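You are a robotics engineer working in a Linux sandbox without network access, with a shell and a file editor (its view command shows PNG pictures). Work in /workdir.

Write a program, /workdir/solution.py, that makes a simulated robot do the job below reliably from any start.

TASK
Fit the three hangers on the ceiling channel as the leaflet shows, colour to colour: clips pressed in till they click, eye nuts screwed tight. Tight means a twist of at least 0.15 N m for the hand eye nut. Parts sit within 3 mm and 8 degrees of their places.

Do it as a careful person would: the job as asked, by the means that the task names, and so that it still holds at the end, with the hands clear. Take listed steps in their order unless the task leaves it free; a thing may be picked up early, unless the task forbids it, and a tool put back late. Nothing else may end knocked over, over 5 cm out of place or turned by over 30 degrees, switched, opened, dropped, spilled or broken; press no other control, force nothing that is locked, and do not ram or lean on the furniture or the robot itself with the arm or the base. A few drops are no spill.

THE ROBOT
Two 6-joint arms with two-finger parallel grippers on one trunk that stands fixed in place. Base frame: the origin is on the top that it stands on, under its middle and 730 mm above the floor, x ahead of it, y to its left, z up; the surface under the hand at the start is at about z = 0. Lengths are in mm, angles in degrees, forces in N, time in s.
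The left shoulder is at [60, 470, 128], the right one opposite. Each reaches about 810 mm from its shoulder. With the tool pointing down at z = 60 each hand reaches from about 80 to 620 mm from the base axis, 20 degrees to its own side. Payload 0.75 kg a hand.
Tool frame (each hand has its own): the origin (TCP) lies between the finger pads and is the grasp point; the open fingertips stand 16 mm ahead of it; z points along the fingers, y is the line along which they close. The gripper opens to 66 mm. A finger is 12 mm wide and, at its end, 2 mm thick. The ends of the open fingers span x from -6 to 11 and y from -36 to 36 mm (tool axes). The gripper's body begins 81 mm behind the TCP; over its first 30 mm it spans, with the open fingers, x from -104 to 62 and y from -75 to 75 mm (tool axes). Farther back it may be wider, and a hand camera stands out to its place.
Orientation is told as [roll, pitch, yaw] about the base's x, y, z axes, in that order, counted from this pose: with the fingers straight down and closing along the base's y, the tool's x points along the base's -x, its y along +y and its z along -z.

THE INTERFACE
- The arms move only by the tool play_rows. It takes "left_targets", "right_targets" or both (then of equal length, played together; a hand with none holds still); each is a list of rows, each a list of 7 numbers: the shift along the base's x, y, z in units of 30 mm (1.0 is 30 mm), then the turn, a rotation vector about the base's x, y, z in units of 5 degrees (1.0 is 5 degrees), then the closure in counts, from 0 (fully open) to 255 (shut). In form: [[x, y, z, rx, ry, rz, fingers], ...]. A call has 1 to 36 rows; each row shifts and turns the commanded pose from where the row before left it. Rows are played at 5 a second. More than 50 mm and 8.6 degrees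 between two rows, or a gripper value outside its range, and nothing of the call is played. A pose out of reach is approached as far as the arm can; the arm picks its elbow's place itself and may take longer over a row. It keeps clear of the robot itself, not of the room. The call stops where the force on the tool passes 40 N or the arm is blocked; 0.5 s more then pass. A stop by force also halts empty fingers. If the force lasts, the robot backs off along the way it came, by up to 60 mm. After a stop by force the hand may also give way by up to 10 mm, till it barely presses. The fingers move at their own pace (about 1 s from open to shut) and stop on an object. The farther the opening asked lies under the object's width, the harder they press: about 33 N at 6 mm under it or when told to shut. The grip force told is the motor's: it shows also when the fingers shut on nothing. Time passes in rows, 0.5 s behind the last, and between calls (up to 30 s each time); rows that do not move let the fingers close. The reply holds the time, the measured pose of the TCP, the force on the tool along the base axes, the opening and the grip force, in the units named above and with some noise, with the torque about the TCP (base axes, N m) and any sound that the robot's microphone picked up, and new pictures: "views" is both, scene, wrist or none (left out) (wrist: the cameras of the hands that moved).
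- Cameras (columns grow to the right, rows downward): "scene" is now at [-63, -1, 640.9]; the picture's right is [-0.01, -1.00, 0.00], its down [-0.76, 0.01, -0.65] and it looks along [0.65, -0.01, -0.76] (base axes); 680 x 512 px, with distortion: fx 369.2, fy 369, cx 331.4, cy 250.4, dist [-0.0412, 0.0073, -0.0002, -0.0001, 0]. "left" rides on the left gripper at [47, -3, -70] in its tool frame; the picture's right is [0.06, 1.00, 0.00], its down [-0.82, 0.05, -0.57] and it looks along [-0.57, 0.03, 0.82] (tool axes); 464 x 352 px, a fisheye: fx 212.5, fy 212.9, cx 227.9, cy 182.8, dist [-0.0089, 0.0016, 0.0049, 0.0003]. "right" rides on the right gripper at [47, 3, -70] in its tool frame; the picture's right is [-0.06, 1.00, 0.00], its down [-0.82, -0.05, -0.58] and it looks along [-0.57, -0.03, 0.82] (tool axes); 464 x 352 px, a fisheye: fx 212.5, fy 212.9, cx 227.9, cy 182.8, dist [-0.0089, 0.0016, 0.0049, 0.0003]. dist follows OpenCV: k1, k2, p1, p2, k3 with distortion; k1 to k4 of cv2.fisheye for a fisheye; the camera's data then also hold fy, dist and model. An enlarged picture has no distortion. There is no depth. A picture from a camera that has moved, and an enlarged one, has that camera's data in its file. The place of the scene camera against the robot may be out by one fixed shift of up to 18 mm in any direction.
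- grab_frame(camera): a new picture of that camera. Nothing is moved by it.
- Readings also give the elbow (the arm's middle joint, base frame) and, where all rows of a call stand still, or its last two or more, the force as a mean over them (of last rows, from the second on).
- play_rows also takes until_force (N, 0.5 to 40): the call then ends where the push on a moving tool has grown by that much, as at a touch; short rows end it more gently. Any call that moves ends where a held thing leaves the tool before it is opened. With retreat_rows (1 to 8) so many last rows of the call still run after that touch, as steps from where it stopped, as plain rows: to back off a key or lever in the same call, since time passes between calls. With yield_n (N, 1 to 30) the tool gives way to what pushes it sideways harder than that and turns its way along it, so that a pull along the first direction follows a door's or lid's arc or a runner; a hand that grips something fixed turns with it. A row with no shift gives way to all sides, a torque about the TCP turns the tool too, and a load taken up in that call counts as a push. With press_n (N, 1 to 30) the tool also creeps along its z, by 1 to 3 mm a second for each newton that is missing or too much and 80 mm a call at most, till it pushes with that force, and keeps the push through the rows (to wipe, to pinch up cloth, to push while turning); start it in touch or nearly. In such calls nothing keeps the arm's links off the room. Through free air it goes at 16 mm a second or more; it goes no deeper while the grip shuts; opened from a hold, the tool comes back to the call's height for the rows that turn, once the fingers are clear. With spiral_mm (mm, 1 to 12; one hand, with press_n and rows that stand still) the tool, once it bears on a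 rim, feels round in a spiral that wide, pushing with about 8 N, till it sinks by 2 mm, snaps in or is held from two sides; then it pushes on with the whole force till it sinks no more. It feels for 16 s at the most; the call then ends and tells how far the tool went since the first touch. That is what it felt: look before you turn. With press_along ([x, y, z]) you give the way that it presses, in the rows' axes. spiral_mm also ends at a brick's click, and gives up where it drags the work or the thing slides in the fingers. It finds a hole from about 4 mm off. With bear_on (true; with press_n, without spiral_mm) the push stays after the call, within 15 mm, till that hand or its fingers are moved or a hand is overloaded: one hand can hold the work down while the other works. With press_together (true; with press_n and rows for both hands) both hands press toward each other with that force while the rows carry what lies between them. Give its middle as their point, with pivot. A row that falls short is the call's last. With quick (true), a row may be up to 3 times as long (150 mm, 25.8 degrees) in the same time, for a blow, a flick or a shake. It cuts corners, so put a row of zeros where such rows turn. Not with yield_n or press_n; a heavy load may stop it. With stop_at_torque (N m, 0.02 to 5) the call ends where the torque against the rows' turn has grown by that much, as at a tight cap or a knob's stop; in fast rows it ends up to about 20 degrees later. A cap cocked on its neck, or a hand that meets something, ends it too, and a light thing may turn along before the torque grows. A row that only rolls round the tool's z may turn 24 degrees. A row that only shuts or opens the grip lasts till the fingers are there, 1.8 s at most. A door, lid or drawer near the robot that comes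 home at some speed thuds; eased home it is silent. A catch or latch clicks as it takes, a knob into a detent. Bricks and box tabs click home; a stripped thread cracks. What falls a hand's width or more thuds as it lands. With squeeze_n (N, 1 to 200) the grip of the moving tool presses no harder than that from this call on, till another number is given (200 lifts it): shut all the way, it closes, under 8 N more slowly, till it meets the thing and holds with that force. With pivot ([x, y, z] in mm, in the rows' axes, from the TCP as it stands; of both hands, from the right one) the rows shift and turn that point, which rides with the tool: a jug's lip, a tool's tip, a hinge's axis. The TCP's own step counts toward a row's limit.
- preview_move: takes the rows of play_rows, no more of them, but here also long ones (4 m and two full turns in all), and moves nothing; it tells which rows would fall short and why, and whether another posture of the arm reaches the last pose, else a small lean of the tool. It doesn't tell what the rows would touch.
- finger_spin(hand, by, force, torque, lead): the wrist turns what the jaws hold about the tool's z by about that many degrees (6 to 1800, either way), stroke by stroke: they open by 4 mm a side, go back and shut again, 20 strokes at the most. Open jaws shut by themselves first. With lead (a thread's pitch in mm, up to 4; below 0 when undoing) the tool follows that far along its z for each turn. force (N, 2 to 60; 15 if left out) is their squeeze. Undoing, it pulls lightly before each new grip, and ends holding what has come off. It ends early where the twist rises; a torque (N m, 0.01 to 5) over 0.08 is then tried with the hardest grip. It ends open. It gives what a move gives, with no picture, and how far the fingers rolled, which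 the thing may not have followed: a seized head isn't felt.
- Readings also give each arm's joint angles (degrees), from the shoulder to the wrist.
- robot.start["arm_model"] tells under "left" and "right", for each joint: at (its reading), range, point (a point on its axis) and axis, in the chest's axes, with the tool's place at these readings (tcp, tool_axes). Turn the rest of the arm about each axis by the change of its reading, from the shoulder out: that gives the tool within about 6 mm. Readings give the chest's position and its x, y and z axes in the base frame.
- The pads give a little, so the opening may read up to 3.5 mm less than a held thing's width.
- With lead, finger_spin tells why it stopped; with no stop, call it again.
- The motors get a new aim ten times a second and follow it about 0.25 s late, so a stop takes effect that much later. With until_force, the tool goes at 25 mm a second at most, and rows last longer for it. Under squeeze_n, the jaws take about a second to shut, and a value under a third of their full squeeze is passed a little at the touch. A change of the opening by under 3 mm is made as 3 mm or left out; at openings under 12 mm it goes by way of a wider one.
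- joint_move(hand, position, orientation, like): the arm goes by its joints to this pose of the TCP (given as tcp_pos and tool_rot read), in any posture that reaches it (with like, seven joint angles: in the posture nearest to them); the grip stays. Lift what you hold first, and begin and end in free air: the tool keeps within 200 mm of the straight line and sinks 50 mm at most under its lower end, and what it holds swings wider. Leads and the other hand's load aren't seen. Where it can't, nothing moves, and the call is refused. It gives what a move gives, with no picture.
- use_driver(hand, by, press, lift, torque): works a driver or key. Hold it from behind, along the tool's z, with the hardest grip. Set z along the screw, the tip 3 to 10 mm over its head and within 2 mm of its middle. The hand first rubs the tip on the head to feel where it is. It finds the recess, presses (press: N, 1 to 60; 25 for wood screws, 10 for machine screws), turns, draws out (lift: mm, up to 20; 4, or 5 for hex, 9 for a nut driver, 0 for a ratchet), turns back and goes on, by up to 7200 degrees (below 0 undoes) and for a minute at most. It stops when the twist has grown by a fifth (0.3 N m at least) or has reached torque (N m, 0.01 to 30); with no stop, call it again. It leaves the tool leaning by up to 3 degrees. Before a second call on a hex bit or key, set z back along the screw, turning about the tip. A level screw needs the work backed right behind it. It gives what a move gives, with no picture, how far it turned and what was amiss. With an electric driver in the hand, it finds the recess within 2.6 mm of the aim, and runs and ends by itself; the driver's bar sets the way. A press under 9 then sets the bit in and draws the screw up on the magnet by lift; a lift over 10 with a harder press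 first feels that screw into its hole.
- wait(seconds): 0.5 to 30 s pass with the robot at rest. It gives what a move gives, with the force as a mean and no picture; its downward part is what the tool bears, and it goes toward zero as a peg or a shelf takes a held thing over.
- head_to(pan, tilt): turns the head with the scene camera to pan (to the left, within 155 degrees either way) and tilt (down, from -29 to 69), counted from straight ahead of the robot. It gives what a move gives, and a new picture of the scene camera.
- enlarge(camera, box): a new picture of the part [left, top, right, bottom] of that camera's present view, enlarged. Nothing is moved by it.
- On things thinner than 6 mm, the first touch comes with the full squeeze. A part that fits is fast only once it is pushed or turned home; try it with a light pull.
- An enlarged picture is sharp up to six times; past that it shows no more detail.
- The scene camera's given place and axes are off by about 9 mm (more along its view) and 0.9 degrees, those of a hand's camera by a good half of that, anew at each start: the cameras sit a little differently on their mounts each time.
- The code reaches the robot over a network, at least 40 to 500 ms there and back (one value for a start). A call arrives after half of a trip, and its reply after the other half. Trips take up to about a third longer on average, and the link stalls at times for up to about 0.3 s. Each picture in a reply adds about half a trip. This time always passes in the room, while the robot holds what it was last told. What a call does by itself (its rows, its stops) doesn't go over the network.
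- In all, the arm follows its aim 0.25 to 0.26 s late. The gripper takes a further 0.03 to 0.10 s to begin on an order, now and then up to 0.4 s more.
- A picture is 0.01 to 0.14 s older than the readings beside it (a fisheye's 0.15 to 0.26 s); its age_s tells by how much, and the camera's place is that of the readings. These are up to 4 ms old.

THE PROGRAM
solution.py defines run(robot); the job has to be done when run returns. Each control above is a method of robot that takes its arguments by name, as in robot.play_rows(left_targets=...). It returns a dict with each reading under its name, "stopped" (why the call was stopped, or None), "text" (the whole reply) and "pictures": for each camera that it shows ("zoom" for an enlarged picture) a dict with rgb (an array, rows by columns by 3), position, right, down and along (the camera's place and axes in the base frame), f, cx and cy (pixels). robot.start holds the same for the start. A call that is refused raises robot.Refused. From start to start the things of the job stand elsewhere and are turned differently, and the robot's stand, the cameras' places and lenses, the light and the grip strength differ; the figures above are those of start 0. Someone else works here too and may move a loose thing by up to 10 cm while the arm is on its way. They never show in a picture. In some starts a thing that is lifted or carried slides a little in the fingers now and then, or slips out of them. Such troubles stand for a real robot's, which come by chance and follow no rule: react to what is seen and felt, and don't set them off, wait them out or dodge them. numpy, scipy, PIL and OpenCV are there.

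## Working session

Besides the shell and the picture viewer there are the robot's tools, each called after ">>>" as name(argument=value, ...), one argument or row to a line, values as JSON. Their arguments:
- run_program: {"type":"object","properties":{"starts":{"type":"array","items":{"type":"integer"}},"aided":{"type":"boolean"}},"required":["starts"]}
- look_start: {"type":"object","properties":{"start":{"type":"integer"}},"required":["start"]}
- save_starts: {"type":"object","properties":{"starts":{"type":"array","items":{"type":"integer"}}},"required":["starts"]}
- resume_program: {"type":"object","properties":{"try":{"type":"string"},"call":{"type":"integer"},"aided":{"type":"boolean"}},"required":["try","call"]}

Start 0 reads:
t: 0.0
left_tcp_pos: [395.1, 468.7, 254.0]
left_tool_rot: [0.2, 1.2, -0.6]
left_force: [-0.2, 0.0, -0.8]
left_moment: [-0.02, 0.0, 0.03]
left_grip_width: 66.1
left_grasp_force: 0.0
left_joint angles: [0.3, -3.6, 0.0, 89.3, -0.2, 95.6, -0.4]
left_elbow: [100.2, 470.1, 431.2]
right_tcp_pos: [280.8, -393.7, 261.2]
right_tool_rot: [-0.3, 0.8, 0.0]
right_force: [-0.4, 0.6, 0.4]
right_moment: [0.01, -0.01, 0.0]
right_grip_width: 66.1
right_grasp_force: 0.0
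right_joint angles: [19.1, -22.8, 0.0, 106.5, 0.0, 97.2, 19.1]
right_elbow: [2.2, -490.0, 428.1]
chest position: [-0.1, -0.0, 127.9]
chest axes: [[1.0, 0.0, 0.0], [0.0, 1.0, 0.0], [0.0, 0.0, 1.0]]
head pan, tilt: [-0.6, 49.8]
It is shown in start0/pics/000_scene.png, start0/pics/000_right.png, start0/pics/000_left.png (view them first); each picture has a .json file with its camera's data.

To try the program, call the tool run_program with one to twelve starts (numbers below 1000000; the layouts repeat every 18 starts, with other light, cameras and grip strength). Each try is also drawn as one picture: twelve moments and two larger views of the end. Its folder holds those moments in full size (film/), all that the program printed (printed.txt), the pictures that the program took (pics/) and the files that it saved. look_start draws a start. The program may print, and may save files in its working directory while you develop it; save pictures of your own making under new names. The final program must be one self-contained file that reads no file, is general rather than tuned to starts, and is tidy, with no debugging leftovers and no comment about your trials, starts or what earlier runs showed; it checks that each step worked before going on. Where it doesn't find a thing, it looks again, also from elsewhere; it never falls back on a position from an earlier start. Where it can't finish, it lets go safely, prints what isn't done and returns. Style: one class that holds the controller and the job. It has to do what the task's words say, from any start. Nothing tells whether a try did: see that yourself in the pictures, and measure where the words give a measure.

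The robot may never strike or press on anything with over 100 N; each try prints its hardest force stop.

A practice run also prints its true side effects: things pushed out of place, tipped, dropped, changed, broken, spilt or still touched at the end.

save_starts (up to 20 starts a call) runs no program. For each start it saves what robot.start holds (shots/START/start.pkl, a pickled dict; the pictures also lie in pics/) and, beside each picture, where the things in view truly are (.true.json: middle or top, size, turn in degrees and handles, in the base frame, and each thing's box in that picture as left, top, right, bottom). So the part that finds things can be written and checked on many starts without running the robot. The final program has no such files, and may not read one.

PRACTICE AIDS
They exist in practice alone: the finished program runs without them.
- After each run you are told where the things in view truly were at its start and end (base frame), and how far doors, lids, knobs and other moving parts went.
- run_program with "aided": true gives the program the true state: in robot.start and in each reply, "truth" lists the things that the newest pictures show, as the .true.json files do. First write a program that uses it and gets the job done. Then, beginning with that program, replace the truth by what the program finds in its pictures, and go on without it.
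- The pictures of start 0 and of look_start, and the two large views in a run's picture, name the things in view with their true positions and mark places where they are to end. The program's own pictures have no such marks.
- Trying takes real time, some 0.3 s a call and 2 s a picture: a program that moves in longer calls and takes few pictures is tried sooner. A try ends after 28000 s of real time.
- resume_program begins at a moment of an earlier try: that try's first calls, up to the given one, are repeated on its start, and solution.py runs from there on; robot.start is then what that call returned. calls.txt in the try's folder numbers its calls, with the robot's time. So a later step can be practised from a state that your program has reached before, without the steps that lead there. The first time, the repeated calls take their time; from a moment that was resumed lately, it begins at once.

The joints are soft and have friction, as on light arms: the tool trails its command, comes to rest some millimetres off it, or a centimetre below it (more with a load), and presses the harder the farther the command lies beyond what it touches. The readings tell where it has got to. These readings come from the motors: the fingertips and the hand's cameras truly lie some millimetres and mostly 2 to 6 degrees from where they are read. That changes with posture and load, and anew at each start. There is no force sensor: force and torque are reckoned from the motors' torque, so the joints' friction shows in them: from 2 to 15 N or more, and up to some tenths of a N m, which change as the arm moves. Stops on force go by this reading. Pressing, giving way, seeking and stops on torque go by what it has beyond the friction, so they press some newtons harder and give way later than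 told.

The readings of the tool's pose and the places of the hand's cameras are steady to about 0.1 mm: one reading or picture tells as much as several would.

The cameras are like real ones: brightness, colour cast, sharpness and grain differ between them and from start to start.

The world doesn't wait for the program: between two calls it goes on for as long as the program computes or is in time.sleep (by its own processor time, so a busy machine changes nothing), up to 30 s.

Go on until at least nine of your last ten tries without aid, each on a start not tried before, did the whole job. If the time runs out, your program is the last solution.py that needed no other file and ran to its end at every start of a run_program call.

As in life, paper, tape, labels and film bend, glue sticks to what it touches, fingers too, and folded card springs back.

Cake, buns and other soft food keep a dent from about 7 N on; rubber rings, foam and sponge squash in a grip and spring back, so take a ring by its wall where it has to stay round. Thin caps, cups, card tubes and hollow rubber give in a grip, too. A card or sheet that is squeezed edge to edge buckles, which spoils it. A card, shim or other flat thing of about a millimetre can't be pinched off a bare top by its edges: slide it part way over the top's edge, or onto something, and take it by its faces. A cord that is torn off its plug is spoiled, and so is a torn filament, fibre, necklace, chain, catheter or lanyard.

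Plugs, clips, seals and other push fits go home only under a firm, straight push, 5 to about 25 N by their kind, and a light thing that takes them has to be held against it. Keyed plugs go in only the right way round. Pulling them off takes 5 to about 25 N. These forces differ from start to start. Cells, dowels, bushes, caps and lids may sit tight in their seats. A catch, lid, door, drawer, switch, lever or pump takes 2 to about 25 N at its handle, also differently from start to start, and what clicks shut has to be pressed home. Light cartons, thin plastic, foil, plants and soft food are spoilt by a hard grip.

```bash
cd /workdir; ls -laR . | head -50; cat start0/pics/*.json; nproc; free -g; python3 -c "import cv2, numpy, scipy; print(cv2.__version__, numpy.__version__, scipy.__version__)"
```

```text
.:
total 16
drwxr-xr-x  4 agent agent 4096 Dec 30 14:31 .
drwxr-xr-x 22 root  root  4096 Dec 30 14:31 ..
drwxr-xr-x  2 agent agent 4096 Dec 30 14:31 pics
drwxr-xr-x  3 agent agent 4096 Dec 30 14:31 start0

./pics:
total 8
drwxr-xr-x 2 agent agent 4096 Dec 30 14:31 .
drwxr-xr-x 4 agent agent 4096 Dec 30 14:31 ..

./start0:
total 12
drwxr-xr-x 3 agent agent 4096 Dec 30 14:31 .
drwxr-xr-x 4 agent agent 4096 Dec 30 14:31 ..
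drwxr-xr-x 2 agent agent 4096 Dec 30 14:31 pics

./start0/pics:
total 1024
drwxr-xr-x 2 agent agent   4096 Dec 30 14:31 .
drwxr-xr-x 3 agent agent   4096 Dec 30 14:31 ..
-rw-r--r-- 1 agent agent    271 Jan  1  1970 000_left.json
-rw-r--r-- 1 agent agent 229515 Jan  1  1970 000_left.png
-rw-r--r-- 1 agent agent    273 Jan  1  1970 000_right.json
-rw-r--r-- 1 agent agent 276322 Jan  1  1970 000_right.png
-rw-r--r-- 1 agent agent    275 Jan  1  1970 000_scene.json
-rw-r--r-- 1 agent agent 515078 Jan  1  1970 000_scene.png
{"position": [349.4, 466.0, 324.8], "right": [-0.0476, 0.9989, 0.0049], "down": [0.8286, 0.0368, 0.5586], "along": [0.5578, 0.0306, -0.8294], "f": 212.5, "cx": 227.9, "cy": 182.8, "fy": 212.9, "dist": [-0.0089, 0.0016, 0.0049, 0.0003], "model": "fisheye", "age_s": 0.219}{"position": [234.4, -389.6, 331.9], "right": [0.0607, 0.9982, -0.0054], "down": [0.8236, -0.0471, 0.5651], "along": [0.5638, -0.0387, -0.825], "f": 212.5, "cx": 227.9, "cy": 182.8, "fy": 212.9, "dist": [-0.0089, 0.0016, 0.0049, 0.0003], "model": "fisheye", "age_s": 0.237}{"position": [-63.0, -1.0, 640.9], "right": [-0.0103, -0.9999, 0.0], "down": [-0.7637, 0.0079, -0.6456], "along": [0.6455, -0.0066, -0.7637], "f": 369.2, "cx": 331.4, "cy": 250.4, "fy": 369.0, "dist": [-0.0412, 0.0073, -0.0002, -0.0001, 0], "model": "radial", "age_s": 0.019}2
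               total        used        free      shared  buff/cache   available
Mem:               3           0           3           0           0           3
Swap:              0           0           0
4.12.0 2.3.5 1.16.1
```

View /workdir/start0/pics/000_scene.png

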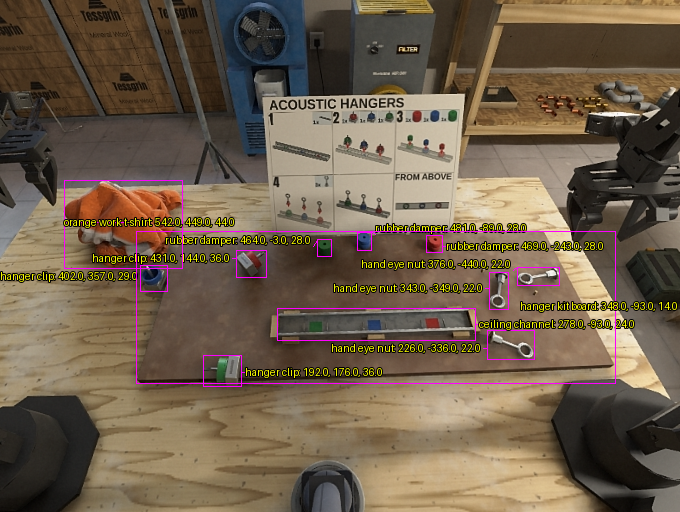

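View /workdir/start0/pics/000_right.png

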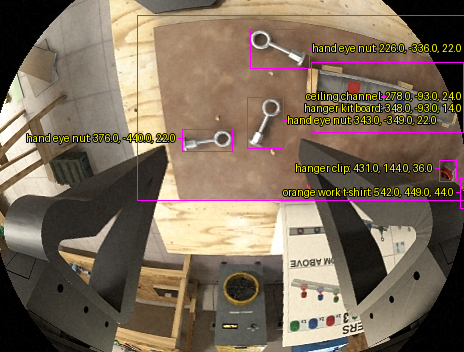

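View /workdir/start0/pics/000_left.png

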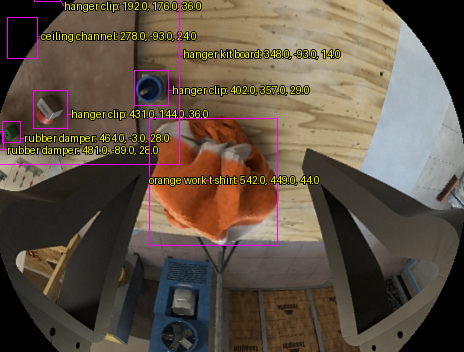

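>>> save_starts(
  starts=[0,1,2,3,4,5,6,7,8,9,10,11,12,13,14,15,16,17],
)

```text
shots/0: start.pkl, pics/000_scene.true.json, pics/000_right.true.json, pics/000_left.true.json
shots/1: start.pkl, pics/000_scene.true.json, pics/000_right.true.json, pics/000_left.true.json
shots/2: start.pkl, pics/000_scene.true.json, pics/000_right.true.json, pics/000_left.true.json
shots/3: start.pkl, pics/000_scene.true.json, pics/000_right.true.json, pics/000_left.true.json
shots/4: start.pkl, pics/000_scene.true.json, pics/000_right.true.json, pics/000_left.true.json
shots/5: start.pkl, pics/000_scene.true.json, pics/000_right.true.json, pics/000_left.true.json
shots/6: start.pkl, pics/000_scene.true.json, pics/000_right.true.json, pics/000_left.true.json
shots/7: start.pkl, pics/000_scene.true.json, pics/000_right.true.json, pics/000_left.true.json
shots/8: start.pkl, pics/000_scene.true.json, pics/000_right.true.json, pics/000_left.true.json
shots/9: start.pkl, pics/000_scene.true.json, pics/000_right.true.json, pics/000_left.true.json
shots/10: start.pkl, pics/000_scene.true.json, pics/000_right.true.json, pics/000_left.true.json
shots/11: start.pkl, pics/000_scene.true.json, pics/000_right.true.json, pics/000_left.true.json
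shots/12: start.pkl, pics/000_scene.true.json, pics/000_right.true.json, pics/000_left.true.json
shots/13: start.pkl, pics/000_scene.true.json, pics/000_right.true.json, pics/000_left.true.json
shots/14: start.pkl, pics/000_scene.true.json, pics/000_right.true.json, pics/000_left.true.json
shots/15: start.pkl, pics/000_scene.true.json, pics/000_right.true.json, pics/000_left.true.json
shots/16: start.pkl, pics/000_scene.true.json, pics/000_right.true.json, pics/000_left.true.json
shots/17: start.pkl, pics/000_scene.true.json, pics/000_right.true.json, pics/000_left.true.json
```

```bash
cd /workdir; ls -R shots/0; cat shots/0/pics/000_scene.true.json; echo; python3 -c "
import pickle
d=pickle.load(open('shots/0/start.pkl','rb'))
for k,v in d.items():
    if k=='pictures':
        for c,p in v.items(): print(c,{a:(b if a!='rgb' else b.shape) for a,b in p.items()})
    else: print(k,':',v)
"
```

```text
shots/0:
pics
start.pkl

shots/0/pics:
000_left.json
000_left.png
000_left.true.json
000_right.json
000_right.png
000_right.true.json
000_scene.json
000_scene.png
000_scene.true.json
{"time_s": 0.0, "things": [{"name": "rubber damper", "centre": [464.0, -3.0, 28.0], "size": [30.0, 29.0, 26.0], "yaw": -147.0, "tilt": 0, "foot_top_z": [15.0, 41.0], "box": [317, 239, 331, 256]}, {"name": "rubber damper", "centre": [481.0, -89.0, 28.0], "size": [30.0, 29.0, 26.0], "yaw": 97.0, "tilt": 0, "foot_top_z": [15.0, 41.0], "box": [357, 232, 371, 250]}, {"name": "rubber damper", "centre": [469.0, -243.0, 28.0], "size": [30.0, 29.0, 26.0], "yaw": 107.0, "tilt": 0, "foot_top_z": [15.0, 41.0], "box": [426, 235, 442, 252]}, {"name": "hanger clip", "centre": [192.0, 176.0, 36.0], "size": [40.0, 39.0, 58.0], "yaw": 179.0, "tilt": 81, "foot_top_z": [12.0, 60.0], "box": [203, 355, 241, 386]},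 {"name": "hand eye nut", "centre": [226.0, -336.0, 22.0], "size": [31.0, 24.0, 80.0], "yaw": -23.0, "tilt": 97, "foot_top_z": [6.0, 39.0], "box": [487, 330, 534, 359]}, {"name": "hanger clip", "centre": [402.0, 357.0, 29.0], "size": [40.0, 39.0, 58.0], "yaw": -5.0, "tilt": 0, "foot_top_z": [0.0, 58.0], "box": [140, 265, 167, 291]}, {"name": "hand eye nut", "centre": [376.0, -440.0, 22.0], "size": [31.0, 24.0, 80.0], "yaw": -175.0, "tilt": 97, "foot_top_z": [6.0, 39.0], "box": [517, 267, 559, 285]}, {"name": "hanger clip", "centre": [431.0, 144.0, 36.0], "size": [40.0, 39.0, 58.0], "yaw": 39.0, "tilt": 81, "foot_top_z": [12.0, 60.0], "box": [236, 250, 266, 277]}, {"name": "hand eye nut", "centre": [343.0, -349.0, 22.0], "size": [31.0, 24.0, 80.0], "yaw": -113.0, "tilt": 97, "foot_top_z": [6.0, 39.0], "box": [489, 272, 508, 309]}, {"name": "orange work t-shirt", "centre": [542.0, 449.0, 44.0], "corners": [[643.0, 534.0, 2.0], [467.0, 512.0, 61.0], [471.0, 359.0, 3.0], [690.0, 384.0, 7.0]], "top_z": 144.0, "own_corners": [[550.0, 355.0, 4.0], [523.0, 459.0, 2.0], [671.0, 368.0, 12.0], [483.0, 380.0, 1.0]], "lies_open": 0.12, "neck": [574.0, 559.0, 4.0], "box": [64, 180, 182, 268]}, {"name": "ceiling channel", "centre": [278.0, -93.0, 24.0], "size": [360.0, 45.0, 18.0], "yaw": -90.0, "tilt": 0, "foot_top_z": [15.0, 33.0], "box": [277, 308, 475, 340]}, {"name": "hanger kit board", "centre": [348.0, -93.0, 14.0], "size": [840.0, 325.0, 27.0], "yaw": -90.0, "tilt": 0, "foot_top_z": [0.0, 27.0], "box": [136, 231, 615, 383]}]}
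stopped : None
text : t: 0.0
left_tcp_pos: [395.1, 468.7, 254.0]
left_tool_rot: [0.2, 1.2, -0.6]
left_force: [-0.2, 0.0, -0.8]
left_moment: [-0.02, 0.0, 0.03]
left_grip_width: 66.1
left_grasp_force: 0.0
left_joint angles: [0.3, -3.6, 0.0, 89.3, -0.2, 95.6, -0.4]
left_elbow: [100.2, 470.1, 431.2]
right_tcp_pos: [280.8, -393.7, 261.2]
right_tool_rot: [-0.3, 0.8, 0.0]
right_force: [-0.4, 0.6, 0.4]
right_moment: [0.01, -0.01, 0.0]
right_grip_width: 66.1
right_grasp_force: 0.0
right_joint angles: [19.1, -22.8, 0.0, 106.5, 0.0, 97.2, 19.1]
right_elbow: [2.2, -490.0, 428.1]
chest position: [-0.1, -0.0, 127.9]
chest axes: [[1.0, 0.0, 0.0], [0.0, 1.0, 0.0], [0.0, 0.0, 1.0]]
head pan, tilt: [-0.6, 49.8]
t : 0.0
left_tcp_pos : [395.1, 468.7, 254.0]
left_tool_rot : [0.2, 1.2, -0.6]
left_force : [-0.2, 0.0, -0.8]
left_moment : [-0.02, 0.0, 0.03]
left_grip_width : 66.1
left_grasp_force : 0.0
left_joint angles : [0.3, -3.6, 0.0, 89.3, -0.2, 95.6, -0.4]
left_elbow : [100.2, 470.1, 431.2]
right_tcp_pos : [280.8, -393.7, 261.2]
right_tool_rot : [-0.3, 0.8, 0.0]
right_force : [-0.4, 0.6, 0.4]
right_moment : [0.01, -0.01, 0.0]
right_grip_width : 66.1
right_grasp_force : 0.0
right_joint angles : [19.1, -22.8, 0.0, 106.5, 0.0, 97.2, 19.1]
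right_elbow : [2.2, -490.0, 428.1]
chest position : [-0.1, -0.0, 127.9]
chest axes : [[1.0, 0.0, 0.0], [0.0, 1.0, 0.0], [0.0, 0.0, 1.0]]
head pan, tilt : [-0.6, 49.8]
scene {'position': array([-63. ,  -1. , 640.9]), 'right': array([-0.0103, -0.9999,  0.    ]), 'down': array([-0.7637,  0.0079, -0.6456]), 'along': array([ 0.6455, -0.0066, -0.7637]), 'f': 369.2, 'cx': 331.4, 'cy': 250.4, 'fy': 369.0, 'dist': array([-0.0412,  0.0073, -0.0002, -0.0001,  0.    ]), 'model': 'radial', 'age_s': 0.019, 'rgb': (512, 680, 3)}
right {'position': array([ 234.4, -389.6,  331.9]), 'right': array([ 0.0607,  0.9982, -0.0054]), 'down': array([ 0.8236, -0.0471,  0.5651]), 'along': array([ 0.5638, -0.0387, -0.825 ]), 'f': 212.5, 'cx': 227.9, 'cy': 182.8, 'fy': 212.9, 'dist': array([-0.0089,  0.0016,  0.0049,  0.0003]), 'model': 'fisheye', 'age_s': 0.237, 'rgb': (352, 464, 3)}
left {'position': array([349.4, 466. , 324.8]), 'right': array([-0.0476,  0.9989,  0.0049]), 'down': array([0.8286, 0.0368, 0.5586]), 'along': array([ 0.5578,  0.0306, -0.8294]), 'f': 212.5, 'cx': 227.9, 'cy': 182.8, 'fy': 212.9, 'dist': array([-0.0089,  0.0016,  0.0049,  0.0003]), 'model': 'fisheye', 'age_s': 0.219, 'rgb': (352, 464, 3)}
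arm_model : {'left': {'at': [0.3, -3.63, 0.0, 89.33, -0.17, 95.56, -0.4], 'range': [[-175.0, 175.0], [-104.0, 70.0], [0.0, 0.0], [2.0, 178.0], [-175.0, 175.0], [-105.0, 126.0], [-175.0, 175.0]], 'point': [[60.0, 470.0, -48.0], [60.0, 470.0, 0.0], [60.0, 470.0, 0.0], [100.4, 469.8, 303.2], [299.9, 468.8, 318.2], [399.6, 468.2, 325.7], [397.3, 468.6, 221.0]], 'axis': [[0.0, 0.0, -1.0], [0.0052, 1.0, 0.0], [0.0, 0.0, 0.0], [0.0052, 1.0, 0.0], [-0.9972, 0.0052, -0.0751], [0.005, 1.0, 0.0029], [0.0218, -0.003, 0.9998]], 'slides': [False, False, False, False, False, False, False], 'tcp': [395.3, 468.8, 126.0], 'tool_axes': [[-0.9997, 0.011, 0.0211], [0.0111, 0.9999, 0.0028], [-0.021, 0.003, -0.9998]]}, 'right': {'at': [19.1, -22.84, 0.0, 106.49, -0.02, 97.22, 19.06], 'range': [[-175.0, 175.0], [-104.0, 70.0], [0.0, 0.0], [2.0, 178.0], [-175.0, 175.0], [-105.0, 126.0], [-175.0, 175.0]], 'point': [[60.0, -470.0, -48.0], [60.0, -470.0, 0.0], [60.0, -470.0, 0.0], [1.8, -490.1, 299.6], [189.7, -425.1, 321.7], [283.6, -392.6, 332.8], [282.1, -393.1, 228.1]], 'axis': [[0.0, 0.0, 1.0], [-0.3273, 0.9449, 0.0], [0.0, 0.0, 0.0], [-0.3273, 0.9449, 0.0], [0.9391, 0.3253, 0.1106], [-0.3272, 0.9449, -0.0003], [-0.0142, -0.0053, -0.9999]], 'slides': [False, False, False, False, False, False, False], 'tcp': [280.8, -393.6, 133.1], 'tool_axes': [[-0.9999, 0.0001, 0.0134], [0.0001, 1.0, -0.0053], [-0.0134, -0.0053, -0.9999]]}}
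```

```bash
cd /workdir; mkdir -p work; python3 -c "
import pickle, numpy as np, cv2
ims=[pickle.load(open(f'shots/{i}/start.pkl','rb'))['pictures']['scene']['rgb'] for i in range(18)]
for k in range(3):
    m=np.vstack([np.hstack([ims[k*6+r*2+c][60:460] for c in range(2)]) for r in range(3)])
    cv2.imwrite(f'work/m{k}.png',m[...,::-1])
"
```

```text
(no output)
```

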